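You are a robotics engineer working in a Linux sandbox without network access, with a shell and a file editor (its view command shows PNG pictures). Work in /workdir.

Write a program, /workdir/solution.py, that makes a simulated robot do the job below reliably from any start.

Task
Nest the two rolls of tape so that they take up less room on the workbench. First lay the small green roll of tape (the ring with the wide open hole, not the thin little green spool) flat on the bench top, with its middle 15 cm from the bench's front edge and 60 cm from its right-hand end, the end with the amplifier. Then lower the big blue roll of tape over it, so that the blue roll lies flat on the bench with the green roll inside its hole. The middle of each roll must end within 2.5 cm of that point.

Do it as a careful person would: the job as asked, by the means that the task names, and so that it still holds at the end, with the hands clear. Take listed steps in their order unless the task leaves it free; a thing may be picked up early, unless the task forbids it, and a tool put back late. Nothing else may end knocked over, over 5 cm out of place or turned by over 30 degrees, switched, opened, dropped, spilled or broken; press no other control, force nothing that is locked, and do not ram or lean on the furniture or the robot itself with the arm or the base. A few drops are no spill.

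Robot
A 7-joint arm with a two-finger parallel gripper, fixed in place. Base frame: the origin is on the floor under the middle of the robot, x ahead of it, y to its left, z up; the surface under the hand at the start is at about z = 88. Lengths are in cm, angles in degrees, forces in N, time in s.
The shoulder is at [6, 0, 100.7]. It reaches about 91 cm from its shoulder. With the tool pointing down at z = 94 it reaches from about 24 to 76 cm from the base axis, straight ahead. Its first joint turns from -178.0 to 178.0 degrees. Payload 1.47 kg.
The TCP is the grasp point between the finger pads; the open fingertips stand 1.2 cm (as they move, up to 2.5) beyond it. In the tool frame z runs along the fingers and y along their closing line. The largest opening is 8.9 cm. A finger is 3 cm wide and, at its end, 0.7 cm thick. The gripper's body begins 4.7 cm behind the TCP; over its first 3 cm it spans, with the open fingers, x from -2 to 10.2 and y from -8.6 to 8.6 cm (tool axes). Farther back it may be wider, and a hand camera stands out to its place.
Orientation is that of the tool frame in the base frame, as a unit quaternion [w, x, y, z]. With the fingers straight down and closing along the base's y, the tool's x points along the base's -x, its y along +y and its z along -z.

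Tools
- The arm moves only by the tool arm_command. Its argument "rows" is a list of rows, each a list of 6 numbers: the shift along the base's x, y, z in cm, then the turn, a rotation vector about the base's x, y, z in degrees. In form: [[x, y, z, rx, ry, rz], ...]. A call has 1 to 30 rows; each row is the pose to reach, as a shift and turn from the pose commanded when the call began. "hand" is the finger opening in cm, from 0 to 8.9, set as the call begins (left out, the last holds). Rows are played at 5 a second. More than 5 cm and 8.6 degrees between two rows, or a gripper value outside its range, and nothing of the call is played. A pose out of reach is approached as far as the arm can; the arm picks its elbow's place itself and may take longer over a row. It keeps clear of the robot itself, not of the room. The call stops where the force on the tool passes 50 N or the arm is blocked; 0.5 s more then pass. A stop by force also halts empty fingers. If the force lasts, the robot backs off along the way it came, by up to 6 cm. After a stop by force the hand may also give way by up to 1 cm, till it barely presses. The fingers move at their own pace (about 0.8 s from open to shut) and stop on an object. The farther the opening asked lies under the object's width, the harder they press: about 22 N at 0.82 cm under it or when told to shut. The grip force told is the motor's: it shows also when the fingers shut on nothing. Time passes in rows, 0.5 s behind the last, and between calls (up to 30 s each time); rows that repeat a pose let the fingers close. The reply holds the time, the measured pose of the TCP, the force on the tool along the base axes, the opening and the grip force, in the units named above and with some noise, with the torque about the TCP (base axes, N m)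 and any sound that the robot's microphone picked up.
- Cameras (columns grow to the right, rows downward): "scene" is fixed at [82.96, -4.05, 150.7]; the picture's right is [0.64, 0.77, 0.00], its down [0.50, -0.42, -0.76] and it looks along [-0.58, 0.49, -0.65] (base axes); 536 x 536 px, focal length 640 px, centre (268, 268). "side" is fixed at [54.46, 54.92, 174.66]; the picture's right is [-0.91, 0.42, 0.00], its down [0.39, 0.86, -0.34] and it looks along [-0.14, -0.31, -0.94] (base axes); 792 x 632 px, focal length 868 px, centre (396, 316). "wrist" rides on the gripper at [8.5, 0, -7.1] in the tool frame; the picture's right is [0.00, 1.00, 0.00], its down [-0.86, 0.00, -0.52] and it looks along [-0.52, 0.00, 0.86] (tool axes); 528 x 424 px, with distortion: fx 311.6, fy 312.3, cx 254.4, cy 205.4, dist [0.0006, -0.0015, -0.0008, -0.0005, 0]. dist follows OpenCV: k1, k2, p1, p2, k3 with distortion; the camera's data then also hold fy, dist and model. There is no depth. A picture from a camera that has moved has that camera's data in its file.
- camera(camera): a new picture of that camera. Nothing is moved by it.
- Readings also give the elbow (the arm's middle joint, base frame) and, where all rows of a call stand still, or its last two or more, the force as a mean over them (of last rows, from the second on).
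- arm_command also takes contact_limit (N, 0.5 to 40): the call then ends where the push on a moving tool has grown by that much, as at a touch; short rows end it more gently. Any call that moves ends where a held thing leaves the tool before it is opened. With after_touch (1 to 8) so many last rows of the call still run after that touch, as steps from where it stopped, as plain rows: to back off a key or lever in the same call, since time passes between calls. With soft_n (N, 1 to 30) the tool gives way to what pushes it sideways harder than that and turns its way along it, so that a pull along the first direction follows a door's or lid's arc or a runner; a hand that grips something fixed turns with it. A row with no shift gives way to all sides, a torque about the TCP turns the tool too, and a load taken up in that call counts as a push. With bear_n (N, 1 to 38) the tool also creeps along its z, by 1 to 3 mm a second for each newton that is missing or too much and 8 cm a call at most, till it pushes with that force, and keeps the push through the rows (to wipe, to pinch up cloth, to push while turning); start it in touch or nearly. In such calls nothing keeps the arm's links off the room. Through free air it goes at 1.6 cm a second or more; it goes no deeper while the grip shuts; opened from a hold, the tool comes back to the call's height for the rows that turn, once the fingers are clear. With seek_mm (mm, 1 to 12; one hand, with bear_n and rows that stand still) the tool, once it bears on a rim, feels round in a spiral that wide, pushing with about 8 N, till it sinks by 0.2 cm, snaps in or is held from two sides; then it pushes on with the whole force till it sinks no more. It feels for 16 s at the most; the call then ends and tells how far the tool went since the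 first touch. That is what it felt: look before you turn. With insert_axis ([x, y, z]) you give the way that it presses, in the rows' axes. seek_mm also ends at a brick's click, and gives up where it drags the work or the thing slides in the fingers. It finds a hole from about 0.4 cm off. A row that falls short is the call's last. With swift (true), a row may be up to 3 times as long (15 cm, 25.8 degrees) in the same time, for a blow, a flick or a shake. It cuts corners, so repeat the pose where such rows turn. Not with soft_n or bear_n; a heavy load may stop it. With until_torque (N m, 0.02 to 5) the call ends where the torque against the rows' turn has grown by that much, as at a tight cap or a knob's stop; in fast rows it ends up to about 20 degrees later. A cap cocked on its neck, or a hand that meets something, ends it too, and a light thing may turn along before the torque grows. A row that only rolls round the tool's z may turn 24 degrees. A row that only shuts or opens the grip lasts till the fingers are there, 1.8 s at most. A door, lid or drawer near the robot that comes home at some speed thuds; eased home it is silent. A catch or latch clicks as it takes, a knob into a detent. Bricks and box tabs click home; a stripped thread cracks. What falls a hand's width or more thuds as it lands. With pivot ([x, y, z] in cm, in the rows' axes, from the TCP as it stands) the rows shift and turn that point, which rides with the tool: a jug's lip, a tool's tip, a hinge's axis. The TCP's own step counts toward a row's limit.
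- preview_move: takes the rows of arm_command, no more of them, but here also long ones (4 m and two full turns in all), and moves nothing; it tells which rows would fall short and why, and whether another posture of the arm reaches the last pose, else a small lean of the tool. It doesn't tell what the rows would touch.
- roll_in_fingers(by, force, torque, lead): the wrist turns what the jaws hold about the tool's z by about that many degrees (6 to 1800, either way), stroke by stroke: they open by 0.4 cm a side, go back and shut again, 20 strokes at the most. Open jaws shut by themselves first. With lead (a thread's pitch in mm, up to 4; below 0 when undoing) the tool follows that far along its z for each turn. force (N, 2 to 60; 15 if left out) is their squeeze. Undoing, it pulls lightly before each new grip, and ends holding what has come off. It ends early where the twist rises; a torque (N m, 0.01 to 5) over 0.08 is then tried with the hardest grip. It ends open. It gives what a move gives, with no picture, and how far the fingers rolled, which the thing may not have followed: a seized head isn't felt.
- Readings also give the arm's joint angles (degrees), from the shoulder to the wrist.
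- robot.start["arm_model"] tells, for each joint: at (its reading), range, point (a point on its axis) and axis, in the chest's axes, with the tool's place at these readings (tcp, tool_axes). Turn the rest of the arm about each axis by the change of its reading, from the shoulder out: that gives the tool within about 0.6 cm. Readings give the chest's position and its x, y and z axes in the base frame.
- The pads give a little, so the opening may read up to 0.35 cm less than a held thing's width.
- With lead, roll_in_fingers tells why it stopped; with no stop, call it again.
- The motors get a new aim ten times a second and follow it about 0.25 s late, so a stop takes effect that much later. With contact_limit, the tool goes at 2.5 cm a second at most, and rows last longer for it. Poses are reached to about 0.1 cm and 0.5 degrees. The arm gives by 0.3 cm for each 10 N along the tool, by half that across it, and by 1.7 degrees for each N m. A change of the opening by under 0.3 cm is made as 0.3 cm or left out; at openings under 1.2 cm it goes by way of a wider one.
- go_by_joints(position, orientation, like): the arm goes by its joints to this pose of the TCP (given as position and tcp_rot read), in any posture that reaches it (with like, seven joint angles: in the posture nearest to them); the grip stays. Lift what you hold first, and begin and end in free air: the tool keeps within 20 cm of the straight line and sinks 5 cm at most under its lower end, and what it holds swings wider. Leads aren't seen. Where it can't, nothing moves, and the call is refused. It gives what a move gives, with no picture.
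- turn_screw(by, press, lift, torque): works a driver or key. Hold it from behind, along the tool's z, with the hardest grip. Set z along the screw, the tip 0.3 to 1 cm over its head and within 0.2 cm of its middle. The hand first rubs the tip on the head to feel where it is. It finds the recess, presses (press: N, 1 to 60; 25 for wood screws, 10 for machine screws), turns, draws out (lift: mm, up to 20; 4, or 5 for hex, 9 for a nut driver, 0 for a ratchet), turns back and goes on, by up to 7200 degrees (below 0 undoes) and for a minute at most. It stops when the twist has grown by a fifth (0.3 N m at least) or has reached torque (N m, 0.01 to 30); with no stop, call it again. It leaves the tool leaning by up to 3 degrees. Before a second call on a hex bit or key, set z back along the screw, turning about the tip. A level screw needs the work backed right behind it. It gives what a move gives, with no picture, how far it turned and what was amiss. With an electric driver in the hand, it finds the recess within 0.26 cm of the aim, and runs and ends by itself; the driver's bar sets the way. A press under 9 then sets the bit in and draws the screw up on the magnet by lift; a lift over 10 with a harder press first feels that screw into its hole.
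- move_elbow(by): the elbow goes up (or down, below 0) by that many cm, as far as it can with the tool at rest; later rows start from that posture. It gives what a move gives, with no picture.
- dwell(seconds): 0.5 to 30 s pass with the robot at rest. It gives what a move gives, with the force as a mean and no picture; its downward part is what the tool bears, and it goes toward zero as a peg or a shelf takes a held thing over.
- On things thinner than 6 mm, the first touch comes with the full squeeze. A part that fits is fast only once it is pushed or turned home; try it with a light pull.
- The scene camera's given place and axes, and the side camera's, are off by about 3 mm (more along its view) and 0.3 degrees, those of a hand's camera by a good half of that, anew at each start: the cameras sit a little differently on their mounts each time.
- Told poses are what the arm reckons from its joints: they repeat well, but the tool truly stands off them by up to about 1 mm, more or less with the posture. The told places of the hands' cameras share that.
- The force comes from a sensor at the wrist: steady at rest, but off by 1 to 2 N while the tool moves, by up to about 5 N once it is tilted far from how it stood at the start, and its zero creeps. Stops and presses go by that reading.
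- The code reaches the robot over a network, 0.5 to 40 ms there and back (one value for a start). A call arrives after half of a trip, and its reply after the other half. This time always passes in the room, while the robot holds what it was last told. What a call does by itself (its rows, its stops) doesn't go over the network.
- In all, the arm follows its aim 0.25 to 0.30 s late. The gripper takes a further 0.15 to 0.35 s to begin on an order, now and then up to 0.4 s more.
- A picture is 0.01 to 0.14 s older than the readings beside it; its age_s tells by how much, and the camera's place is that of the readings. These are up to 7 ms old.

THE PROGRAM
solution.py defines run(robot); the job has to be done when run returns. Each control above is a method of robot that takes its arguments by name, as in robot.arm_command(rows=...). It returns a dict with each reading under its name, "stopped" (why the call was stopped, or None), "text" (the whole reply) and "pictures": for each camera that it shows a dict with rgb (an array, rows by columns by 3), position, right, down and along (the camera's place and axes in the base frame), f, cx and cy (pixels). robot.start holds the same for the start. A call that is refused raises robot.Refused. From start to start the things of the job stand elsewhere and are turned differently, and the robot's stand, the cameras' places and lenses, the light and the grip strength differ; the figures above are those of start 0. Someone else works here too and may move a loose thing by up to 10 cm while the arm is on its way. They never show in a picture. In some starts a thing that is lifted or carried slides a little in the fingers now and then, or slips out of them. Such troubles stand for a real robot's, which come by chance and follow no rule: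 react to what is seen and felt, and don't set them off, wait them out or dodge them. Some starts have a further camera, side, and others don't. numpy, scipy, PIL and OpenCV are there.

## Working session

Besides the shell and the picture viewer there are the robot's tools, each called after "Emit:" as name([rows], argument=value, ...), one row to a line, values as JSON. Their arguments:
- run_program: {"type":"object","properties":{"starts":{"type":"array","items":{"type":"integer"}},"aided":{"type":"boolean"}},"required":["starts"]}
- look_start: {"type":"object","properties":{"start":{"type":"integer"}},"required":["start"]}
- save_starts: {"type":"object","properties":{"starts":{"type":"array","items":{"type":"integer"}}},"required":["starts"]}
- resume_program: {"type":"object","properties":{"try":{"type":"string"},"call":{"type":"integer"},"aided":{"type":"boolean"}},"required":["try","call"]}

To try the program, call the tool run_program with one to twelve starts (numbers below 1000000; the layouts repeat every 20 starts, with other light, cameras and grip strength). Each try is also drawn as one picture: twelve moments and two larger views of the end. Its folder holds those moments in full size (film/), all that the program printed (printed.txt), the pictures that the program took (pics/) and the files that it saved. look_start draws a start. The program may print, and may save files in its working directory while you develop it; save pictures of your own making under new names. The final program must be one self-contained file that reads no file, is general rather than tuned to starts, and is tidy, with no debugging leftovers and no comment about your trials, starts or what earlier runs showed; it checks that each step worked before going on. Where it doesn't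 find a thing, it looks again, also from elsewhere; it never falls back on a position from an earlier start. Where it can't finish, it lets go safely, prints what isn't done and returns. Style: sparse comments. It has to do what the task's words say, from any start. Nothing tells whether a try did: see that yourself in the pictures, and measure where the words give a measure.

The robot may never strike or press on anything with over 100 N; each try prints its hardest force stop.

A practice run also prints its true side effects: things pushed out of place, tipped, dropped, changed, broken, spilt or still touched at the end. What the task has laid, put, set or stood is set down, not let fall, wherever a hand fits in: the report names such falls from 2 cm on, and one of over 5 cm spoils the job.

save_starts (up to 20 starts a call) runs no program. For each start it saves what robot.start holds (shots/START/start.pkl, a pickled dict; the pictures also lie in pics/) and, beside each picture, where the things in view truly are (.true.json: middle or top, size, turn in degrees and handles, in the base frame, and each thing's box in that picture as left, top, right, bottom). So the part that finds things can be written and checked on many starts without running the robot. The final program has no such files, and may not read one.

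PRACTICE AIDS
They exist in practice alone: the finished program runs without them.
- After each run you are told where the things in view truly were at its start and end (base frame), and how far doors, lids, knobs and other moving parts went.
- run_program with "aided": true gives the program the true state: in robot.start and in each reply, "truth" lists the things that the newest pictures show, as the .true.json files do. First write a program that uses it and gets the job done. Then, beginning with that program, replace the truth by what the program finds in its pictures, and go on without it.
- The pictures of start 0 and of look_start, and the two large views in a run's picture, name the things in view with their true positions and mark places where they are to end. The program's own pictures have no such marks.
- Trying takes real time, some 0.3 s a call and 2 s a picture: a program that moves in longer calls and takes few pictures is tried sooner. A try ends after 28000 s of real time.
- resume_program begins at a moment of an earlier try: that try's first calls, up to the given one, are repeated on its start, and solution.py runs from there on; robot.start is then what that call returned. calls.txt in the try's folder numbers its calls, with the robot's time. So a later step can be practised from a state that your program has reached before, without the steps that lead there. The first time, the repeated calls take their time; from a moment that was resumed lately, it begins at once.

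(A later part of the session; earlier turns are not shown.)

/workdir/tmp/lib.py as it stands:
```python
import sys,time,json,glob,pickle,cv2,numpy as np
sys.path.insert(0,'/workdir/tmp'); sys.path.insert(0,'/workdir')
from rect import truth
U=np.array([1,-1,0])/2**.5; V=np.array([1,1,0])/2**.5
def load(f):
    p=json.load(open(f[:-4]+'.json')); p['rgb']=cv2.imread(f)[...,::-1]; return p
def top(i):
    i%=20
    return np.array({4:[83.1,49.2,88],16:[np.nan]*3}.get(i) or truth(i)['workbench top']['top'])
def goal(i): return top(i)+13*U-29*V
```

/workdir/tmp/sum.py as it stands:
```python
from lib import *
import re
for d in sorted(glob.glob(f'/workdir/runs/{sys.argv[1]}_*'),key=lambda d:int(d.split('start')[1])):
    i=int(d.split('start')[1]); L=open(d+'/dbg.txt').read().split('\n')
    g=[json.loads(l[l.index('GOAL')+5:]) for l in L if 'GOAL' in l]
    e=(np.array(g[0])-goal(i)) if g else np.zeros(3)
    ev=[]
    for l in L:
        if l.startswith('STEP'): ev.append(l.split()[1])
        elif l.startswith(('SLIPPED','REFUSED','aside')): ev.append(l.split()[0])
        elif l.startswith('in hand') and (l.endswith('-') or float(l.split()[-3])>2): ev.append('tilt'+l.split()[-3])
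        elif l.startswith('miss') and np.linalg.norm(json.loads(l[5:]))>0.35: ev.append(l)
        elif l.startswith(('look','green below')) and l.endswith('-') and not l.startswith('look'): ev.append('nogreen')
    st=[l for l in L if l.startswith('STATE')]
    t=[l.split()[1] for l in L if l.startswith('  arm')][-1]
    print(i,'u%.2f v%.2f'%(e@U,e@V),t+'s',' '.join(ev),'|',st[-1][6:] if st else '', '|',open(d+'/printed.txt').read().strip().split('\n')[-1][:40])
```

```bash
cd /workdir && python3 tmp/sum.py 008; ls runs; cat runs/008*start0/dbg.txt | cut -c1-260
```

```text
0 u-0.15 v-0.37 106.2s lay_green tilthand aside SLIPPED lay_green SLIPPED lay_green lay_blue | 0.72 0.78 0.07 True True | The green roll lies inside the blue one 
1 u-0.11 v-0.61 73.5s lay_green lay_blue | 0.75 0.67 0.08 True True | The green roll lies inside the blue one 
2 u-0.02 v-0.51 71.9s lay_green lay_blue | 0.63 0.66 0.14 True True | The green roll lies inside the blue one 
3 u0.06 v-0.42 82.6s lay_green lay_blue | 0.7 0.88 0.18 True True | The green roll lies inside the blue one 
5 u0.36 v-0.49 71.1s lay_green lay_blue | 0.72 0.67 0.06 True True | The green roll lies inside the blue one 
6 u0.11 v-0.44 74.0s lay_green lay_blue | 0.71 0.75 0.05 True True | The green roll lies inside the blue one 
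002_start14
003_start4
004_start1
005_start4
006_start0
006_start1
006_start2
006_start3
006_start5
006_start6
006_start7
006_start8
007_start0
007_start7
008_start0
008_start1
008_start2
008_start3
008_start5
008_start6
  arm 0.0 [22.75, 44.51, 112.59] 180 0.0 8.88 0.0 [0.0, 0.0, 0.0] [0.0, 0.0, 0.0] [69, 1, 1, 90, 0, 89, -111]  
  arm 1.9 [36.06, 46.11, 117.95] 135 -0.0 8.88 0.0 [0.0, 0.0, 0.2] [0.0, 0.01, 0.01] [57, 25, 0, 48, 0, 107, -78]  
look green [34.1, 55.99, 89.69] 0.0 0.73 0.69
look blue [52.63, 36.9, 90.56] 0.0 1.0 1.0
  arm 6.2 [61.06, 17.57, 115.94] 42 28.4 8.88 0.2 [0.0, 0.2, -0.3] [-0.06, -0.01, 0.01] [31, 1, -18, 94, 16, 60, -34]  
  arm 10.1 [84.47, -9.03, 113.98] -45 55.1 8.88 0.0 [0.1, -0.1, -0.1] [0.02, 0.0, -0.02] [23, 47, -44, 53, -8, 46, 50]  
end 44.95 134.98 104 48 corner [96.09, -26.71, 88.0] GOAL [64.32, 26.35, 88.0]
  arm 14.1 [57.59, 25.5, 108.33] 48 26.8 8.88 0.1 [-0.1, -0.1, -0.1] [-0.01, -0.01, 0.03] [36, 0, -13, 106, 14, 50, -32]  
  arm 17.8 [32.67, 57.42, 103.08] 135 -0.3 8.88 0.0 [0.0, -0.2, 0.1] [0.02, 0.0, 0.0] [62, 35, 5, 57, -3, 88, -69]  
look green [34.02, 55.92, 89.82] 0.0 1.0 0.94
look blue [52.62, 36.78, 90.51] 0.0 1.0 1.0
STATE 26.68 42.34 15.68 True True
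STEP lay_green
plan 133.38 0 0 8.9 19.91
  arm 19.5 [34.04, 55.97, 95.89] 133 0.1 8.88 0.1 [-0.2, 0.1, 0.0] [-0.01, -0.03, 0.01] [60, 32, 5, 74, -2, 74, -68]  
look green [37.34, 59.07, 89.92] 0.0 1.0 0.97
plan 132.05 0 0 8.9 19.7
  arm 20.7 [37.29, 58.98, 96.07] 132 0.1 8.88 0.0 [-0.2, 0.0, 0.0] [0.0, -0.04, 0.0] [60, 44, 4, 54, -3, 82, -69]  
look green [39.53, 61.1, 89.89] 0.0 1.0 0.96
plan 131.25 12 0 8.9 19.84
  arm 22.0 [39.47, 61.15, 95.96] 131 11.9 8.88 0.0 [0.0, 0.2, -0.6] [-0.01, 0.0, 0.01] [54, 50, 8, 47, 5, 80, -73]  
look green [39.52, 61.08, 89.89] 0.0 1.0 0.96
  arm 23.0 [39.52, 61.07, 92.98] 131 11.8 8.88 0.0 [-0.2, 0.2, 0.1] [-0.04, -0.03, 0.0] [53, 49, 9, 53, 5, 75, -74]  
  arm 24.8 [39.68, 61.08, 90.07] 131 11.8 8.88 0.0 [-0.1, 0.2, 0.0] [-0.05, -0.02, 0.02] [53, 49, 9, 57, 5, 70, -74]  
  arm 26.4 [39.61, 61.01, 89.53] 131 11.8 8.88 0.0 [-0.3, -0.5, 0.8] [-0.04, -0.01, 0.01] [53, 49, 9, 59, 5, 69, -74] stopped in row 6: the force on the tool changed by as much as was aske 
  arm 27.4 [39.51, 61.19, 90.53] 131 11.9 8.88 0.1 [-0.2, 0.0, -0.3] [0.01, -0.02, 0.01] [53, 49, 9, 57, 5, 71, -74]  
  arm 29.5 [39.55, 61.16, 90.56] 131 12.1 6.17 21.4 [-0.1, 0.0, -0.1] [-0.01, -0.01, 0.01] [53, 49, 9, 57, 5, 70, -74]  
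gripped 6.17
  arm 30.9 [39.51, 61.14, 93.88] 131 12.0 5.64 2.0 [-0.3, 0.0, -0.3] [0.0, -0.03, 0.0] [53, 49, 9, 51, 4, 76, -73]  
  arm 31.2 [39.51, 61.15, 93.9] 131 12.1 4.79 1.6 [-0.2, 0.1, -0.1] [-0.02, -0.03, 0.0] [53, 49, 9, 51, 4, 77, -73] stopped in row 1: the held thing left the tool; the commanded pose is  
in hand green -
aside [39.52, 61.08, 88.94]
  arm 32.4 [39.51, 61.15, 93.9] 131 12.1 0.0 17.8 [-0.2, 0.1, -0.1] [-0.01, -0.03, 0.0] [53, 49, 9, 51, 4, 77, -73]  
  arm 33.3 [39.51, 61.15, 93.9] 131 12.1 0.0 17.3 [-0.2, 0.2, -0.1] [-0.04, -0.04, 0.01] [53, 49, 9, 51, 4, 77, -73]  
SLIPPED
  arm 34.5 [39.54, 61.13, 95.97] 131 12.1 0.0 17.7 [0.1, 0.1, -0.1] [-0.01, 0.01, 0.01] [53, 49, 10, 48, 4, 79, -73]  
  arm 35.9 [35.54, 57.73, 102.98] 135 -0.3 7.42 0.0 [0.2, 0.3, -0.7] [-0.04, 0.03, 0.0] [60, 41, 7, 48, -5, 91, -70]  
look green [39.57, 61.18, 89.84] 0.0 1.0 0.97
look blue -
  arm 38.2 [51.12, 38.26, 103.16] 135 -0.1 8.88 0.1 [-0.3, 0.0, -0.1] [0.02, -0.05, 0.0] [38, 24, 4, 76, -2, 81, -94]  
look blue [52.53, 36.87, 90.55] 0.0 1.0 1.0
STATE 27.55 42.73 15.8 True True
STEP lay_green
plan 131.25 12 0 8.9 19.75
  arm 40.7 [39.58, 61.26, 96.06] 131 12.1 8.88 0.0 [0.1, -0.1, 0.2] [0.0, 0.0, 0.01] [54, 50, 9, 46, 5, 81, -73]  
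look green [39.58, 61.21, 89.92] 0.0 1.0 0.95
  arm 41.8 [39.63, 61.14, 93.04] 131 12.1 8.88 0.0 [0.0, 0.4, 0.0] [-0.06, 0.0, 0.03] [53, 49, 9, 52, 5, 75, -74]  
  arm 43.5 [39.61, 61.16, 90.11] 131 12.1 8.88 0.0 [0.1, 0.0, 0.1] [-0.01, 0.0, 0.0] [53, 50, 9, 57, 5, 71, -74]  
  arm 45.0 [39.61, 61.2, 89.5] 131 12.1 8.88 0.4 [-0.2, -0.3, 0.8] [-0.01, -0.04, 0.0] [53, 50, 9, 57, 5, 70, -74] stopped in row 5: the force on the tool changed by as much as was aske 
  arm 46.0 [39.6, 61.17, 90.58] 131 12.1 8.88 0.1 [-0.3, 0.3, -0.2] [-0.04, -0.05, 0.01] [53, 49, 9, 56, 5, 71, -74]  
  arm 48.1 [39.6, 61.17, 90.59] 131 12.1 6.01 21.2 [-0.3, 0.2, -0.3] [-0.04, -0.05, 0.0] [53, 49, 9, 56, 5, 71, -74]  
gripped 6.01
  arm 49.5 [39.59, 61.15, 93.85] 131 12.1 6.01 22.0 [0.2, 0.2, -0.6] [-0.02, 0.03, 0.02] [53, 49, 10, 51, 4, 76, -73]  
in hand green [-0.12, 0.13, 0.67] [0.21, 0.0, -0.98] 0.23 1.0 0.89
  arm 52.8 [55.12, 47.32, 93.79] 131 11.9 0.0 16.2 [0.0, 0.3, -0.1] [-0.05, 0.0, 0.02] [36, 49, 9, 51, 5, 80, -91] stopped in row 12: the held thing left the tool; the commanded pose is 
  arm 53.8 [55.12, 47.32, 93.81] 131 11.9 0.0 17.8 [0.0, 0.3, 0.0] [-0.05, 0.0, 0.02] [36, 49, 9, 51, 5, 80, -91]  
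SLIPPED
  arm 54.9 [55.19, 47.34, 95.92] 131 11.9 0.0 18.2 [0.2, 0.1, -0.2] [-0.02, 0.02, 0.02] [36, 50, 9, 46, 5, 84, -90]  
  arm 56.5 [51.34, 46.42, 103.12] 135 0.1 8.88 0.1 [-0.1, -0.2, 0.3] [0.03, -0.02, 0.01] [43, 42, 6, 47, -4, 92, -88]  
look green [51.1, 51.13, 89.87] 0.0 1.0 1.0
look blue [52.56, 36.87, 90.52] 0.0 1.0 0.97
STATE 14.33 28.09 15.79 True True
STEP lay_green
plan 138.58 0 0 8.9 4.47
  arm 58.1 [51.01, 51.18, 95.96] 138 -0.1 8.88 0.1 [-0.1, -0.1, 0.0] [0.02, -0.01, 0.01] [46, 51, 7, 43, -6, 87, -88]  
look green [51.07, 51.13, 89.84] 0.0 1.0 0.96
  arm 59.3 [51.1, 51.09, 92.76] 139 -0.0 8.88 0.0 [-0.3, 0.2, -0.1] [-0.03, -0.05, 0.01] [45, 49, 7, 52, -6, 79, -88]  
  arm 61.0 [51.11, 51.07, 89.73] 139 0.0 8.88 0.0 [0.0, 0.3, 0.1] [-0.04, -0.03, 0.01] [44, 49, 8, 57, -6, 74, -88]  
  arm 62.5 [51.17, 51.13, 89.26] 139 0.0 8.88 0.0 [-0.1, -0.1, 0.2] [0.0, -0.03, 0.01] [45, 50, 8, 56, -6, 75, -88] stopped in row 5: the force on the tool changed by as much as was aske 
  arm 63.4 [50.98, 51.15, 90.22] 138 0.0 8.88 0.1 [-0.2, 0.0, -0.4] [0.0, -0.02, 0.01] [45, 48, 8, 57, -6, 75, -87]  
  arm 65.5 [51.02, 51.13, 90.27] 138 0.0 6.11 21.7 [0.0, 0.2, -0.2] [-0.02, 0.0, 0.0] [45, 48, 8, 57, -6, 75, -87]  
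gripped 6.11
  arm 66.9 [51.02, 51.11, 93.59] 138 -0.0 6.11 22.0 [-0.1, 0.0, -0.7] [0.0, -0.02, 0.0] [45, 48, 8, 51, -6, 80, -87]  
in hand green [-0.03, 0.12, 0.4] [0.0, 0.0, -1.0] 0.29 1.0 0.93
  arm 68.9 [58.72, 44.41, 93.61] 138 -0.0 6.11 22.2 [-0.4, 0.0, -0.2] [0.0, -0.06, 0.01] [37, 54, 7, 42, -6, 85, -96]  
  arm 70.5 [62.21, 38.26, 93.55] 138 0.0 6.11 21.5 [0.1, 0.3, -0.5] [-0.04, 0.0, 0.01] [31, 48, 7, 52, -6, 80, -102]  
  arm 72.4 [64.69, 26.77, 93.59] 138 0.0 6.11 21.5 [-0.1, 0.1, -0.6] [-0.02, -0.02, 0.0] [20, 37, 7, 70, -4, 73, -112]  
in hand green [-0.06, 0.11, 0.41] [0.01, -0.0, -1.0] 0.38 1.0 0.96
  arm 74.2 [64.72, 26.77, 90.87] 138 0.0 6.11 22.3 [-0.1, 0.1, -0.4] [-0.02, -0.03, 0.01] [20, 38, 7, 73, -5, 69, -111]  
  arm 75.8 [64.75, 26.78, 90.31] 138 0.0 6.11 22.3 [-0.3, 0.1, 0.6] [-0.02, -0.04, 0.01] [20, 39, 7, 73, -5, 69, -111] stopped in row 5: the force on the tool changed by as much as was aske 
  arm 77.1 [64.75, 26.78, 90.31] 138 0.0 7.42 0.0 [0.0, 0.1, 0.0] [-0.03, -0.01, 0.01] [20, 39, 7, 73, -5, 69, -111]  
  arm 78.7 [64.71, 26.73, 92.82] 138 -0.0 7.42 0.0 [-0.1, 0.1, 0.2] [-0.02, -0.01, 0.0] [20, 37, 7, 71, -5, 72, -112]  
  arm 80.0 [64.73, 26.73, 96.05] 138 -0.0 7.42 0.1 [-0.3, 0.2, -0.4] [-0.04, -0.04, 0.01] [20, 38, 8, 66, -5, 78, -112]  
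  arm 81.4 [63.39, 28.35, 102.91] 135 -0.0 8.88 0.2 [-0.3, -0.1, -1.0] [0.01, -0.04, 0.01] [22, 38, 8, 54, -5, 89, -107]  
look green [64.84, 26.88, 89.91] 0.0 1.0 0.96
look blue -
  arm 83.2 [51.05, 38.3, 103.18] 135 -0.3 8.88 0.1 [-0.1, 0.3, -0.1] [-0.04, -0.03, 0.0] [32, 24, 12, 75, -5, 81, -92]  
look blue [52.53, 36.91, 90.57] 0.0 1.0 1.0
STATE 15.88 0.74 15.83 True True
STEP lay_blue
plan 138.43 0 -1 4.4 11.44
  arm 84.7 [49.49, 33.51, 96.17] 139 0.2 4.36 0.0 [-0.1, 0.1, -0.1] [-0.02, -0.02, 0.01] [27, 16, 12, 98, -3, 66, -99]  
look blue [52.51, 36.89, 90.54] 0.0 0.89 0.9
  arm 85.8 [49.53, 33.55, 93.86] 139 0.2 4.36 0.0 [-0.1, 0.0, 0.1] [0.01, -0.03, 0.01] [27, 17, 12, 101, -4, 63, -98]  
  arm 87.5 [49.49, 33.54, 90.9] 139 0.1 4.36 0.1 [-0.2, 0.2, 0.2] [-0.03, -0.04, 0.01] [27, 18, 12, 104, -4, 58, -98]  
  arm 89.1 [49.51, 33.56, 90.38] 139 0.1 4.36 0.7 [-0.3, -0.1, 0.7] [-0.01, -0.03, 0.01] [27, 19, 12, 104, -4, 58, -98] stopped in row 5: the force on the tool changed by as much as was aske 
  arm 90.0 [49.56, 33.45, 91.16] 139 0.2 4.36 0.0 [-0.1, 0.2, -0.1] [-0.03, -0.02, 0.0] [27, 19, 12, 103, -4, 60, -98]  
  arm 91.6 [49.53, 33.51, 91.14] 139 -0.3 2.05 22.2 [0.2, -0.1, -0.2] [-0.03, -0.04, 0.01] [27, 18, 12, 103, -5, 59, -98]  
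gripped 2.05
  arm 93.0 [49.5, 33.51, 94.47] 139 -0.3 2.05 21.8 [-0.1, 0.1, -1.3] [-0.05, 0.01, 0.01] [27, 16, 13, 100, -4, 64, -98]  
in hand blue [-0.0, 4.65, 0.57] [-0.0, -0.01, -1.0] 0.52 0.81 0.69
  arm 95.4 [61.58, 23.5, 94.4] 135 0.3 2.05 21.3 [-0.2, 0.0, -1.0] [-0.04, -0.01, 0.01] [17, 27, 8, 84, -4, 69, -110]  
in hand blue [0.02, 4.67, 0.6] [-0.0, -0.01, -1.0] 0.72 0.81 0.69
green below [64.8, 26.88, 89.94] 0.52 0.44
miss [-0.08, 0.05, 0.0]
  arm 96.8 [61.59, 23.54, 92.62] 135 0.3 2.05 22.0 [0.1, -0.1, -1.2] [-0.02, 0.05, 0.02] [17, 28, 8, 86, -4, 66, -110]  
  arm 98.0 [61.03, 23.07, 92.58] 135 0.3 2.05 21.5 [-0.1, 0.2, -1.1] [-0.07, 0.01, 0.01] [16, 27, 8, 88, -4, 65, -110]  
  arm 98.9 [61.05, 23.06, 91.81] 135 0.3 2.05 21.5 [-0.1, 0.2, -1.2] [-0.06, 0.0, 0.01] [16, 27, 8, 89, -4, 64, -110]  
  arm 100.2 [61.04, 23.07, 91.64] 135 0.1 2.05 22.0 [-0.2, 0.1, 0.4] [-0.04, 0.0, 0.01] [16, 27, 8, 89, -4, 64, -110] stopped in row 4: the force on the tool changed by as much as was aske 
  arm 101.6 [61.03, 23.07, 91.63] 135 0.3 2.81 0.2 [-0.1, 0.3, -0.2] [-0.05, -0.01, 0.01] [16, 27, 8, 89, -4, 64, -110]  
  arm 103.2 [61.06, 23.06, 94.16] 135 0.1 2.81 0.1 [-0.2, -0.1, -0.3] [0.0, -0.04, 0.02] [16, 26, 8, 87, -4, 68, -110]  
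  arm 104.3 [61.04, 23.06, 96.05] 135 0.1 2.81 0.1 [-0.4, 0.0, -0.4] [0.0, -0.06, 0.01] [16, 25, 8, 84, -4, 70, -110]  
  arm 106.2 [62.85, 27.87, 102.98] 135 0.2 8.84 0.0 [-0.2, 0.2, -0.3] [-0.04, -0.04, 0.02] [21, 36, 9, 58, -5, 88, -107]  
look blue [64.39, 26.37, 90.59] 0.0 1.0 1.0
look green [64.92, 26.87, 89.86] 2.34 1.0 0.81
STATE 0.72 0.78 0.07 True True
```

Emit:
run_program(starts=[4,7,8,9,10,11,12,13])

```text
start 4: the program ran to its end; ended at 78 s after 54 calls; force stops 0; side effects: none; picture: runs/009_start4/film.png
truly, at the start (base frame, cm): insulating tape middle [43.3, 44.9, 88.9], turned 77.0 degrees; masking tape middle [59.3, 31.8, 89.2], turned 7.0 degrees
truly, at the end (base frame, cm): insulating tape middle [71.7, 19.8, 88.9], turned 77.0 degrees; masking tape middle [71.2, 19.3, 89.2], turned 12.0 degrees; spare guitar neck middle [94.5, 22.6, 89.0], turned -45.0 degrees; green nine-volt battery middle [78.6, 47.3, 88.8], turned -30.0 degrees; blue plectrum middle [56.6, 57.9, 88.1], turned 55.0 degrees; wire offcut middle [63.0, 61.7, 88.2], turned -5.0 degrees
The green roll lies inside the blue one at the goal.

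start 7: the program ran to its end; ended at 92 s after 61 calls; force stops 0; side effects: none; picture: runs/009_start7/film.png
truly, at the start (base frame, cm): insulating tape middle [34.4, 49.8, 88.9], turned 113.0 degrees; workbench top top [76.0, 49.1, 88.0], turned -45.0 degrees; masking tape middle [50.8, 37.5, 89.2], turned -80.0 degrees; red hookup wire middle [34.4, 75.1, 90.8], turned -45.0 degrees; volume pot middle [32.2, 77.4, 90.3], turned -45.0 degrees; pot holding block middle [33.2, 76.4, 89.5], turned -45.0 degrees
truly, at the end (base frame, cm): insulating tape middle [64.8, 19.9, 88.9], turned 117.0 degrees; workbench top top [76.0, 49.1, 88.0], turned -45.0 degrees; masking tape middle [64.4, 19.4, 89.2], turned -85.0 degrees; spare guitar neck middle [87.4, 22.5, 89.0], turned -45.0 degrees; green nine-volt battery middle [71.5, 47.3, 88.8], turned -30.0 degrees; white scratchplate middle [89.9, 44.7, 88.1], turned -45.0 degrees; battery test key middle [71.9, 58.5, 90.9], slid to -0.0 (shut 0.0, open 0.2); blue plectrum middle [49.5, 57.9, 88.1], turned 55.0 degrees; wire offcut middle [55.9, 61.7, 88.2], turned -5.0 degrees; battery tester middle [70.7, 62.2, 89.3], turned -45.0 degrees; white lithium cell middle [81.3, 60.1, 91.7], turned -45.0 degrees
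truly, parts that move: tuner switch turns from -14 (shut) to 14 (open) degrees: -14 at the start, -14 to -14 on the way, -14 at the end; battery test key slides from 0 (shut) to 2 (open) mm: -0 at the start, -0 to -0 on the way, -0 at the end
The green roll got out of the fingers; looking for it again.
The green roll lies inside the blue one at the goal.

start 8: the program ran to its end; ended at 77 s after 55 calls; force stops 0; side effects: none; picture: runs/009_start8/film.png
truly, at the start (base frame, cm): insulating tape middle [30.6, 54.5, 88.9], turned 8.0 degrees; workbench top top [79.5, 52.7, 88.0], turned -45.0 degrees; masking tape middle [39.4, 43.5, 89.2], turned 134.0 degrees
truly, at the end (base frame, cm): insulating tape middle [68.0, 23.3, 88.9], turned 5.0 degrees; masking tape middle [67.6, 22.8, 89.2], turned 139.0 degrees; spare guitar neck middle [91.0, 26.1, 89.0], turned -45.0 degrees; green nine-volt battery middle [75.1, 50.9, 88.8], turned -30.0 degrees; blue plectrum middle [53.0, 61.4, 88.1], turned 55.0 degrees; wire offcut middle [59.5, 65.2, 88.2], turned -5.0 degrees
truly, parts that move: second bench drawer slides from 0 (shut) to 360 (open) mm: 0 at the start, 0 to 0 on the way, 0 at the end
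The green roll lies inside the blue one at the goal.

start 9: the program ran to its end; ended at 74 s after 51 calls; force stops 0; side effects: none; picture: runs/009_start9/film.png
truly, at the start (base frame, cm): insulating tape middle [32.0, 50.9, 88.9], turned 5.0 degrees; workbench top top [76.0, 49.2, 88.0], turned -45.0 degrees; masking tape middle [45.3, 40.0, 89.2], turned -100.0 degrees
truly, at the end (base frame, cm): insulating tape middle [64.9, 19.7, 88.9], turned 4.0 degrees; masking tape middle [64.4, 19.2, 89.2], turned -102.0 degrees; spare guitar neck middle [87.4, 22.6, 89.0], turned -45.0 degrees; green nine-volt battery middle [71.5, 47.3, 88.8], turned -30.0 degrees; white scratchplate middle [89.9, 44.7, 88.1], turned -45.0 degrees; battery test key middle [71.9, 58.5, 90.9], slid to -0.0 (shut 0.0, open 0.2); blue plectrum middle [49.5, 57.9, 88.1], turned 55.0 degrees; wire offcut middle [55.9, 61.7, 88.2], turned -5.0 degrees; battery tester middle [70.7, 62.3, 89.3], turned -45.0 degrees
truly, parts that move: battery test key slides from 0 (shut) to 2 (open) mm: -0 at the start, -0 to -0 on the way, -0 at the end
The green roll lies inside the blue one at the goal.

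start 10: the program ran to its end; ended at 102 s after 77 calls; force stops 0; side effects: none; picture: runs/009_start10/film.png
truly, at the start (base frame, cm): insulating tape middle [41.3, 52.1, 88.9], turned 135.0 degrees; workbench top top [76.0, 49.2, 88.0], turned -45.0 degrees; masking tape middle [59.0, 32.1, 89.2], turned -164.0 degrees; blue plectrum middle [49.5, 57.9, 88.1], turned 55.0 degrees; red plectrum middle [47.3, 60.8, 88.1], turned -15.0 degrees
truly, at the end (base frame, cm): insulating tape middle [64.4, 20.0, 88.9], turned 145.0 degrees; workbench top top [76.0, 49.2, 88.0], turned -45.0 degrees; masking tape middle [64.0, 19.4, 89.2], turned -164.0 degrees; spare guitar neck middle [87.4, 22.6, 89.0], turned -45.0 degrees; green nine-volt battery middle [71.5, 47.3, 88.8], turned -30.0 degrees; white scratchplate middle [89.9, 44.7, 88.1], turned -45.0 degrees; battery test key middle [71.9, 58.5, 90.9], slid to -0.0 (shut 0.0, open 0.2); blue plectrum middle [49.5, 57.9, 88.1], turned 55.0 degrees; wire offcut middle [55.9, 61.7, 88.2], turned -5.0 degrees; battery tester middle [70.7, 62.3, 89.3], turned -45.0 degrees
truly, parts that move: battery test key slides from 0 (shut) to 2 (open) mm: -0 at the start, -0 to -0 on the way, -0 at the end; tuner switch turns from -14 (shut) to 14 (open) degrees: -14 at the start, -14 to -14 on the way, -14 at the end
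The green roll got out of the fingers; looking for it again.
The green roll got out of the fingers; looking for it again.
The green roll lies inside the blue one at the goal.

start 11: the program ran to its end; ended at 73 s after 53 calls; force stops 0; side effects: none; picture: runs/009_start11/film.png
truly, at the start (base frame, cm): insulating tape middle [33.1, 47.7, 88.9], turned 7.0 degrees; workbench top top [72.5, 45.6, 88.0], turned -45.0 degrees; masking tape middle [54.5, 28.7, 89.2], turned 35.0 degrees
truly, at the end (base frame, cm): insulating tape middle [61.3, 16.2, 88.9], turned 7.0 degrees; workbench top top [72.5, 45.6, 88.0], turned -45.0 degrees; masking tape middle [60.7, 15.8, 89.2], turned 40.0 degrees; spare guitar neck middle [83.9, 19.0, 89.0], turned -45.0 degrees; green nine-volt battery middle [68.0, 43.8, 88.8], turned -30.0 degrees; white scratchplate middle [86.4, 41.2, 88.1], turned -45.0 degrees; blue plectrum middle [46.0, 54.4, 88.1], turned 55.0 degrees; wire offcut middle [52.4, 58.1, 88.2], turned -5.0 degrees; battery tester middle [67.2, 58.7, 89.3], turned -45.0 degrees
truly, parts that move: battery test key slides from 0 (shut) to 2 (open) mm: -0 at the start, -0 to -0 on the way, -0 at the end
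The green roll lies inside the blue one at the goal.

start 12: the program ran to its end; ended at 73 s after 52 calls; force stops 0; side effects: none; picture: runs/009_start12/film.png
truly, at the start (base frame, cm): insulating tape middle [32.0, 56.7, 88.9], turned -2.0 degrees; workbench top top [72.5, 52.7, 88.0], turned -45.0 degrees; masking tape middle [42.3, 42.1, 89.2], turned 37.0 degrees; blue plectrum middle [46.0, 61.4, 88.1], turned 55.0 degrees; green nine-volt battery middle [68.0, 50.9, 88.8], turned -30.0 degrees; red plectrum middle [43.7, 64.3, 88.1], turned -15.0 degrees; wire offcut middle [52.4, 65.2, 88.2], turned -5.0 degrees
truly, at the end (base frame, cm): insulating tape middle [61.1, 23.5, 88.9], turned -1.0 degrees; workbench top top [72.5, 52.7, 88.0], turned -45.0 degrees; masking tape middle [60.7, 23.0, 89.2], turned 38.0 degrees; spare guitar neck middle [83.9, 26.1, 89.0], turned -45.0 degrees; green nine-volt battery middle [68.0, 50.9, 88.8], turned -30.0 degrees; white scratchplate middle [86.4, 48.3, 88.1], turned -45.0 degrees; battery test key middle [68.4, 62.0, 90.9], slid to -0.0 (shut 0.0, open 0.2); blue plectrum middle [46.0, 61.4, 88.1], turned 55.0 degrees; wire offcut middle [52.4, 65.2, 88.2], turned -5.0 degrees; battery tester middle [67.1, 65.8, 89.3], turned -45.0 degrees; white lithium cell middle [77.8, 63.7, 91.7], turned -45.0 degrees
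truly, parts that move: battery test key slides from 0 (shut) to 2 (open) mm: -0 at the start, -0 to -0 on the way, -0 at the end
The green roll lies inside the blue one at the goal.

start 13: the program ran to its end; ended at 73 s after 51 calls; force stops 0; side effects: none; picture: runs/009_start13/film.png
truly, at the start (base frame, cm): insulating tape middle [21.1, 52.5, 88.9], turned -85.0 degrees; workbench top top [68.9, 49.2, 88.0], turned -45.0 degrees; masking tape middle [39.8, 39.8, 89.2], turned -72.0 degrees; blue plectrum middle [42.4, 57.9, 88.1], turned 55.0 degrees; red plectrum middle [40.2, 60.8, 88.1], turned -15.0 degrees; wire offcut middle [48.9, 61.7, 88.2], turned -5.0 degrees; desoldering wick middle [37.3, 67.6, 88.4], turned 25.0 degrees; green nine-volt battery middle [64.5, 47.3, 88.8], turned -30.0 degrees; guitar lead plug middle [43.0, 72.2, 88.7], turned 46.0 degrees; battery test key middle [64.8, 58.5, 90.9], slid to -0.0 (shut 0.0, open 0.2); battery tester middle [63.6, 62.3, 89.3], turned -45.0 degrees; pot holding block middle [26.1, 76.4, 89.5], turned -45.0 degrees; volume pot middle [25.1, 77.5, 90.3], turned -45.0 degrees
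truly, at the end (base frame, cm): insulating tape middle [57.6, 19.6, 88.9], turned -85.0 degrees; workbench top top [68.9, 49.2, 88.0], turned -45.0 degrees; masking tape middle [57.1, 19.1, 89.2], turned -75.0 degrees; spare guitar neck middle [80.4, 22.6, 89.0], turned -45.0 degrees; green nine-volt battery middle [64.5, 47.3, 88.8], turned -30.0 degrees; white scratchplate middle [82.9, 44.7, 88.1], turned -45.0 degrees; battery test key middle [64.8, 58.5, 90.9], slid to -0.0 (shut 0.0, open 0.2); blue plectrum middle [42.4, 57.9, 88.1], turned 55.0 degrees; wire offcut middle [48.9, 61.7, 88.2], turned -5.0 degrees; battery tester middle [63.6, 62.3, 89.3], turned -45.0 degrees
truly, parts that move: battery test key slides from 0 (shut) to 2 (open) mm: -0 at the start, -0 to -0 on the way, -0 at the end; tuner switch turns from -14 (shut) to 14 (open) degrees: -14 at the start, -14 to -14 on the way, -14 at the end; second bench drawer slides from 0 (shut) to 360 (open) mm: 0 at the start, 0 to 0 on the way, 0 at the end; tuner input jack turns from 0 (shut) to 8 (open) degrees: 0 at the start, 0 to 0 on the way, 0 at the end
The green roll lies inside the blue one at the goal.
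```

```bash
cd /workdir && python3 tmp/sum.py 009; grep -v '^  arm' runs/009_start10/dbg.txt | cut -c1-200; grep -v '^  arm' runs/009_start7/dbg.txt | cut -c1-200
```

```text
4 u-0.24 v-0.55 77.8s lay_green lay_blue | 0.69 0.69 0.13 True True | The green roll lies inside the blue one 
7 u-0.12 v-0.39 91.6s lay_green SLIPPED lay_green lay_blue | 0.69 0.74 0.1 True True | The green roll lies inside the blue one 
8 u0.02 v-0.54 76.5s lay_green lay_blue | 0.64 0.67 0.14 True True | The green roll lies inside the blue one 
9 u0.19 v-0.37 73.7s lay_green lay_blue | 0.71 0.78 0.13 True True | The green roll lies inside the blue one 
10 u-0.38 v-0.54 102.2s lay_green SLIPPED lay_green SLIPPED lay_green lay_blue | 0.69 0.66 0.1 True True | The green roll lies inside the blue one 
11 u0.03 v-0.41 72.8s lay_green lay_blue | 0.79 0.71 0.16 True True | The green roll lies inside the blue one 
12 u-0.13 v-0.50 73.0s lay_green lay_blue | 0.61 0.53 0.08 True True | The green roll lies inside the blue one 
13 u0.04 v-0.53 72.8s lay_green lay_blue | 0.7 0.72 0.2 True True | The green roll lies inside the blue one 
look green [41.44, 51.95, 89.59] 0.0 0.86 0.79
look blue [59.21, 31.81, 90.24] 1.04 1.0 1.0
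end 45.02 135.08 119 48 corner [95.88, -33.63, 88.0] GOAL [64.04, 19.39, 88.0]
look green [41.44, 51.94, 89.75] 0.0 1.0 0.94
look blue [59.29, 31.68, 90.32] 0.0 0.97 0.98
STATE 27.0 39.62 13.17 True True
STEP lay_green
plan 135.69 0 0 8.9 19.93
look green [41.46, 52.01, 89.83] 0.0 1.0 0.97
gripped 0.0
SLIPPED
look green [35.75, 56.39, 89.81] 0.0 1.0 1.0
look blue -
look blue [59.15, 31.9, 90.49] 0.0 1.0 1.0
STATE 33.87 46.57 13.43 True True
STEP lay_green
plan 132.19 0 0 8.9 26.95
look green [35.76, 56.37, 89.77] 0.31 1.0 0.97
gripped 6.21
in hand green [-0.03, 0.02, 0.47] [0.0, -0.0, -1.0] 0.22 1.0 0.96
SLIPPED
look green [46.33, 35.52, 89.77] 0.0 1.0 1.0
look blue [59.12, 31.92, 90.44] 0.0 0.86 0.86
STATE 13.28 23.95 13.46 True True
STEP lay_green
plan 131.37 0 0 8.9 4.25
look green [46.32, 35.53, 89.81] 0.0 1.0 0.97
gripped 5.99
in hand green [0.06, 0.02, 0.47] [0.01, -0.0, -1.0] 0.62 1.0 0.93
in hand green [0.01, 0.04, 0.46] [0.0, -0.0, -1.0] 0.74 1.0 0.93
look green [64.57, 19.89, 89.71] 0.0 1.0 0.96
look blue -
look blue [59.12, 31.93, 90.44] 0.0 1.0 1.0
STATE 13.21 0.72 13.46 True True
STEP lay_blue
plan 131.01 0 -1 4.4 8.15
look blue [59.14, 31.93, 90.4] 0.0 0.9 0.9
gripped 2.05
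in hand blue [-0.23, 4.59, 0.74] [0.0, 0.01, -1.0] 0.67 0.81 0.69
in hand blue [-0.23, 4.61, 0.74] [0.0, 0.01, -1.0] 0.41 0.81 0.69
green below [64.57, 19.91, 89.8] 0.53 0.46
miss [0.0, 0.11, 0.0]
look blue [64.09, 19.31, 90.43] 0.0 1.0 1.0
look green [64.49, 19.88, 89.92] 0.0 1.0 0.8
STATE 0.69 0.66 0.1 True True
look green [34.45, 49.57, 89.48] 0.0 1.0 1.0
look blue [50.86, 37.21, 90.17] 0.0 1.0 1.0
end 45.1 134.92 116 48 corner [96.23, -33.77, 88.0] GOAL [64.32, 19.21, 88.0]
look green [34.42, 49.55, 89.52] 0.72 1.0 0.94
look blue [50.8, 37.18, 90.24] 0.0 0.89 0.94
STATE 20.52 42.59 22.49 True True
STEP lay_green
plan 130.15 0 0 8.9 12.91
look green [34.38, 49.59, 89.61] 0.0 1.0 0.93
gripped 0.0
SLIPPED
look green [40.41, 47.87, 89.61] 0.0 1.0 0.96
look blue [50.92, 37.09, 90.18] 0.43 0.91 0.96
STATE 15.07 37.32 22.33 True True
STEP lay_green
plan 134.29 0 0 8.9 8.68
look green [40.36, 47.94, 89.63] 0.0 1.0 0.96
gripped 6.08
in hand green [-0.09, -0.06, 0.7] [0.01, 0.0, -1.0] 0.59 1.0 0.92
in hand green [-0.05, -0.05, 0.73] [0.01, 0.0, -1.0] 0.52 1.0 0.94
look green [64.86, 19.7, 89.61] 0.0 1.0 0.96
look blue -
look blue [50.82, 37.3, 90.25] 0.0 1.0 0.99
STATE 22.51 0.73 22.57 True True
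STEP lay_blue
plan 139.77 0 -1 4.4 17.59
look blue [50.82, 37.32, 90.26] 0.0 0.89 0.89
gripped 1.96
in hand blue [-0.09, 4.45, 0.94] [0.01, 0.0, -1.0] 0.53 0.81 0.72
in hand blue [-0.07, 4.43, 0.88] [0.01, 0.0, -1.0] 0.34 0.81 0.72
green below [64.85, 19.73, 89.66] 0.56 0.47
miss [-0.06, 0.08, 0.0]
look blue [64.42, 19.19, 90.29] 0.0 1.0 0.99
look green [64.82, 19.75, 89.74] 0.0 1.0 0.8
STATE 0.69 0.74 0.1 True True
```

View /workdir/runs/009_start10/film.png

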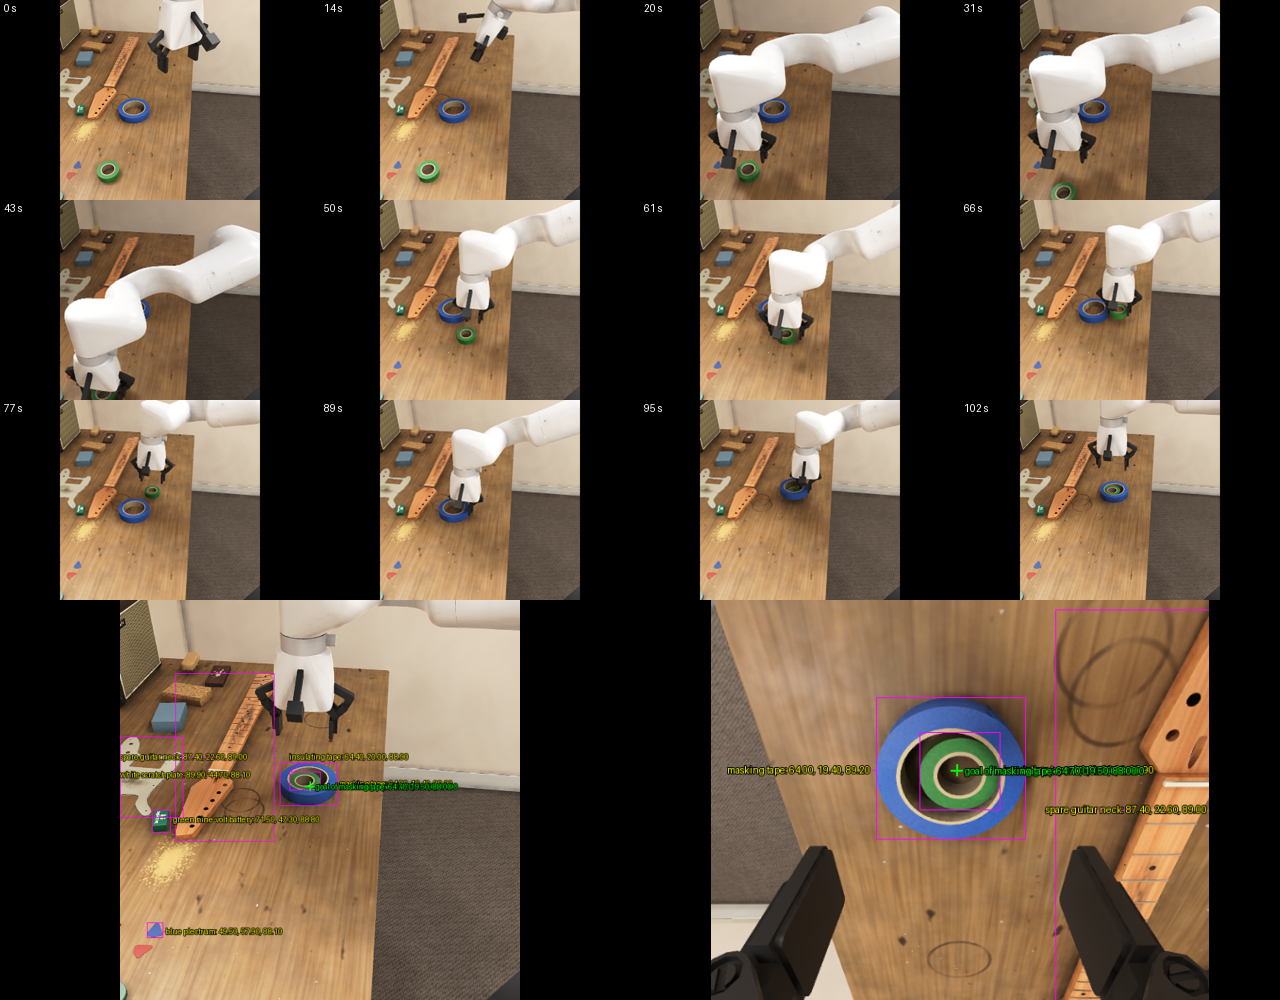

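```bash
cd /workdir && sed -n 8,60p runs/009_start10/dbg.txt | cut -c1-230; sed -n 12,30p runs/009_start7/dbg.txt | cut -c1-230
```

```text
  arm 14.2 [61.3, 19.82, 108.39] 48 26.6 8.88 0.2 [-0.1, 0.3, 0.0] [-0.04, -0.02, 0.0] [26, 4, -11, 102, 19, 53, -42]  
  arm 18.0 [40.03, 53.43, 102.98] 135 0.1 8.88 0.1 [0.3, -0.1, 0.2] [0.04, 0.04, 0.01] [53, 35, 7, 58, -4, 87, -76]  
look green [41.44, 51.94, 89.75] 0.0 1.0 0.94
look blue [59.29, 31.68, 90.32] 0.0 0.97 0.98
STATE 27.0 39.62 13.17 True True
STEP lay_green
plan 135.69 0 0 8.9 19.93
  arm 19.5 [41.35, 51.9, 96.02] 136 0.2 8.88 0.1 [-0.2, 0.3, -0.2] [-0.05, -0.05, 0.0] [50, 33, 8, 73, -4, 75, -78]  
look green [41.46, 52.01, 89.83] 0.0 1.0 0.97
  arm 20.6 [41.54, 52.11, 92.68] 135 -0.4 8.88 0.0 [0.1, 0.5, 0.4] [-0.05, 0.01, 0.0] [51, 34, 7, 76, -5, 70, -77]  
  arm 22.4 [41.54, 52.05, 89.71] 135 -0.4 8.88 0.0 [-0.3, 0.4, -0.1] [-0.06, -0.06, 0.01] [50, 35, 8, 80, -5, 66, -77]  
  arm 23.9 [41.53, 52.08, 89.25] 135 -0.4 8.88 0.1 [0.0, 0.2, 0.8] [-0.02, 0.0, 0.0] [52, 35, 5, 80, -4, 65, -78] stopped in row 5: the force on the tool changed by as much as was aske 
  arm 24.8 [41.44, 52.04, 90.34] 135 0.1 8.88 0.0 [0.5, 0.3, -0.1] [-0.04, 0.07, 0.0] [52, 35, 6, 79, -3, 66, -78]  
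  arm 27.4 [41.41, 52.0, 90.43] 135 0.0 0.0 22.2 [-1.0, -1.0, 3.3] [-0.08, 0.04, 0.0] [52, 34, 6, 80, -3, 66, -78]  
gripped 0.0
  arm 29.3 [41.46, 52.01, 90.28] 136 0.0 8.88 0.2 [-0.2, 0.8, -0.4] [-0.11, -0.03, 0.01] [52, 34, 6, 80, -4, 66, -78]  
SLIPPED
  arm 30.9 [41.39, 51.99, 95.98] 136 0.0 8.88 0.1 [0.0, 0.2, -0.4] [-0.02, -0.01, 0.0] [51, 33, 6, 73, -4, 74, -78]  
  arm 32.2 [39.96, 53.44, 103.04] 135 -0.0 8.88 0.0 [-0.3, 0.0, -0.4] [0.02, -0.04, 0.0] [54, 36, 7, 57, -4, 88, -76]  
look green [35.75, 56.39, 89.81] 0.0 1.0 1.0
look blue -
  arm 34.7 [57.82, 33.19, 103.14] 135 0.2 8.88 0.0 [0.5, -0.4, -0.1] [0.06, 0.07, 0.01] [30, 30, 3, 66, -1, 84, -102]  
look blue [59.15, 31.9, 90.49] 0.0 1.0 1.0
STATE 33.87 46.57 13.43 True True
STEP lay_green
plan 132.19 0 0 8.9 26.95
  arm 37.6 [35.81, 56.43, 96.07] 132 -0.3 8.88 0.0 [0.1, -0.1, -0.1] [0.02, 0.0, 0.0] [57, 36, 8, 69, -5, 76, -68]  
look green [35.76, 56.37, 89.77] 0.31 1.0 0.97
  arm 38.6 [35.71, 56.41, 92.73] 132 0.4 8.88 0.0 [0.1, 0.2, 0.2] [-0.03, 0.0, 0.0] [56, 35, 8, 74, -5, 70, -67]  
  arm 40.4 [35.75, 56.33, 89.87] 132 0.4 8.88 0.0 [0.3, -0.1, 0.1] [0.02, 0.04, 0.0] [56, 36, 8, 78, -5, 66, -67]  
  arm 42.0 [35.75, 56.34, 89.24] 132 0.3 8.88 0.1 [-0.1, 0.3, 0.2] [-0.1, -0.01, 0.01] [56, 37, 8, 78, -5, 65, -67] stopped in row 5: the force on the tool changed by as much as was aske 
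  arm 42.9 [35.74, 56.36, 90.26] 132 -0.2 8.88 0.1 [-0.2, 0.0, -0.5] [0.0, -0.03, 0.0] [56, 36, 8, 77, -6, 67, -67]  
  arm 45.0 [35.74, 56.36, 90.28] 132 -0.2 6.21 27.7 [-0.1, 0.1, -0.3] [-0.02, -0.01, 0.0] [56, 36, 8, 77, -6, 67, -67]  
gripped 6.21
  arm 46.4 [35.73, 56.39, 93.56] 132 -0.2 6.21 27.4 [0.1, 0.3, -0.6] [-0.03, 0.01, 0.01] [56, 36, 9, 73, -6, 72, -67]  
in hand green [-0.03, 0.02, 0.47] [0.0, -0.0, -1.0] 0.22 1.0 0.96
  arm 50.1 [48.74, 30.74, 93.56] 132 0.2 3.65 2.0 [-0.2, 0.0, 0.0] [0.0, -0.01, 0.02] [32, 12, 4, 107, -1, 61, -96] stopped in row 16: the held thing left the tool; the commanded pose is 
  arm 51.1 [48.78, 30.75, 93.57] 132 0.2 0.0 21.4 [0.1, -0.1, -0.2] [0.02, 0.02, 0.01] [32, 12, 4, 107, -1, 61, -96]  
SLIPPED
  arm 52.2 [48.77, 30.73, 96.0] 132 0.2 0.0 21.1 [0.0, 0.0, -0.3] [0.01, -0.01, 0.0] [32, 11, 4, 104, 0, 64, -96]  
  arm 53.6 [47.25, 32.27, 103.09] 135 0.1 8.88 0.1 [0.3, 0.1, -0.1] [0.0, 0.04, 0.0] [33, 9, 5, 96, -1, 76, -96]  
look green [46.33, 35.52, 89.77] 0.0 1.0 1.0
look blue [59.12, 31.92, 90.44] 0.0 0.86 0.86
STATE 13.28 23.95 13.46 True True
STEP lay_green
plan 131.37 0 0 8.9 4.25
  arm 55.2 [46.35, 35.54, 96.06] 131 -0.1 8.88 0.2 [-0.1, -0.1, 0.1] [0.03, -0.02, 0.0] [35, 13, 7, 101, -2, 66, -89]  
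look green [46.32, 35.53, 89.81] 0.0 1.0 0.97
  arm 56.3 [46.33, 35.49, 92.69] 131 0.0 8.88 0.1 [0.3, 0.6, 0.2] [-0.07, 0.04, 0.0] [35, 15, 7, 105, -2, 60, -89]  
  arm 58.0 [46.34, 35.51, 89.83] 131 0.1 8.88 0.1 [-0.2, 0.2, 0.4] [0.0, -0.04, 0.0] [35, 17, 7, 108, -2, 56, -88]  
  arm 59.7 [46.38, 35.55, 89.23] 131 -0.0 8.88 0.2 [0.1, 0.2, 0.6] [-0.04, 0.02, -0.01] [35, 17, 7, 108, -3, 55, -88] stopped in row 6: the force on the tool changed by as much as was aske 
  arm 60.7 [46.31, 35.46, 90.27] 131 -0.0 8.88 0.0 [0.1, -0.1, -0.5] [0.02, 0.01, 0.0] [35, 16, 7, 107, -2, 57, -88]  
  arm 62.8 [46.3, 35.47, 90.28] 131 0.0 5.99 27.9 [0.1, 0.0, -0.6] [0.0, 0.02, 0.0] [35, 16, 7, 107, -2, 57, -88]  
STATE 20.52 42.59 22.49 True True
STEP lay_green
plan 130.15 0 0 8.9 12.91
  arm 21.4 [34.5, 49.53, 96.01] 130 -0.2 8.88 0.1 [0.0, -0.1, -0.2] [0.0, 0.0, 0.0] [56, 20, 4, 92, -2, 68, -69]  
look green [34.38, 49.59, 89.61] 0.0 1.0 0.93
  arm 22.4 [34.37, 49.58, 92.69] 130 -0.2 8.88 0.1 [0.0, 0.3, 0.3] [-0.05, 0.0, -0.01] [56, 21, 5, 96, -2, 63, -69]  
  arm 24.9 [34.33, 49.61, 89.81] 130 -0.2 8.88 0.0 [0.1, -0.1, -0.1] [0.01, 0.03, 0.01] [56, 23, 5, 98, -2, 59, -68]  
  arm 26.6 [34.32, 49.56, 89.25] 130 0.2 8.88 0.0 [-0.1, -0.1, 0.5] [-0.02, 0.0, 0.0] [56, 23, 5, 99, -2, 58, -69] stopped in row 6: the force on the tool changed by as much as was aske 
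  arm 27.6 [34.42, 49.59, 90.27] 130 -0.1 8.88 0.1 [-0.2, 0.0, -0.5] [0.0, -0.03, 0.01] [56, 23, 5, 98, -2, 60, -68]  
  arm 33.4 [34.37, 49.61, 90.43] 130 0.0 0.0 15.1 [-0.5, -0.8, 3.2] [-0.03, 0.03, 0.01] [56, 23, 5, 98, -2, 60, -68]  
gripped 0.0
  arm 35.3 [34.36, 49.57, 90.29] 130 -0.2 8.88 0.0 [0.4, 0.0, -0.2] [-0.01, 0.07, 0.0] [56, 23, 5, 98, -2, 60, -68]  
SLIPPED
  arm 36.9 [34.41, 49.57, 96.05] 130 0.1 8.88 0.0 [0.2, 0.2, -0.1] [-0.04, 0.03, 0.01] [55, 20, 6, 93, -2, 68, -69]  
  arm 38.2 [32.85, 51.05, 103.01] 135 -0.2 8.88 0.0 [0.0, -0.5, -0.4] [0.07, 0.01, 0.01] [56, 20, 8, 80, -3, 80, -71]  
look green [40.41, 47.87, 89.61] 0.0 1.0 0.96
look blue [50.92, 37.09, 90.18] 0.43 0.91 0.96
STATE 15.07 37.32 22.33 True True
STEP lay_green
```

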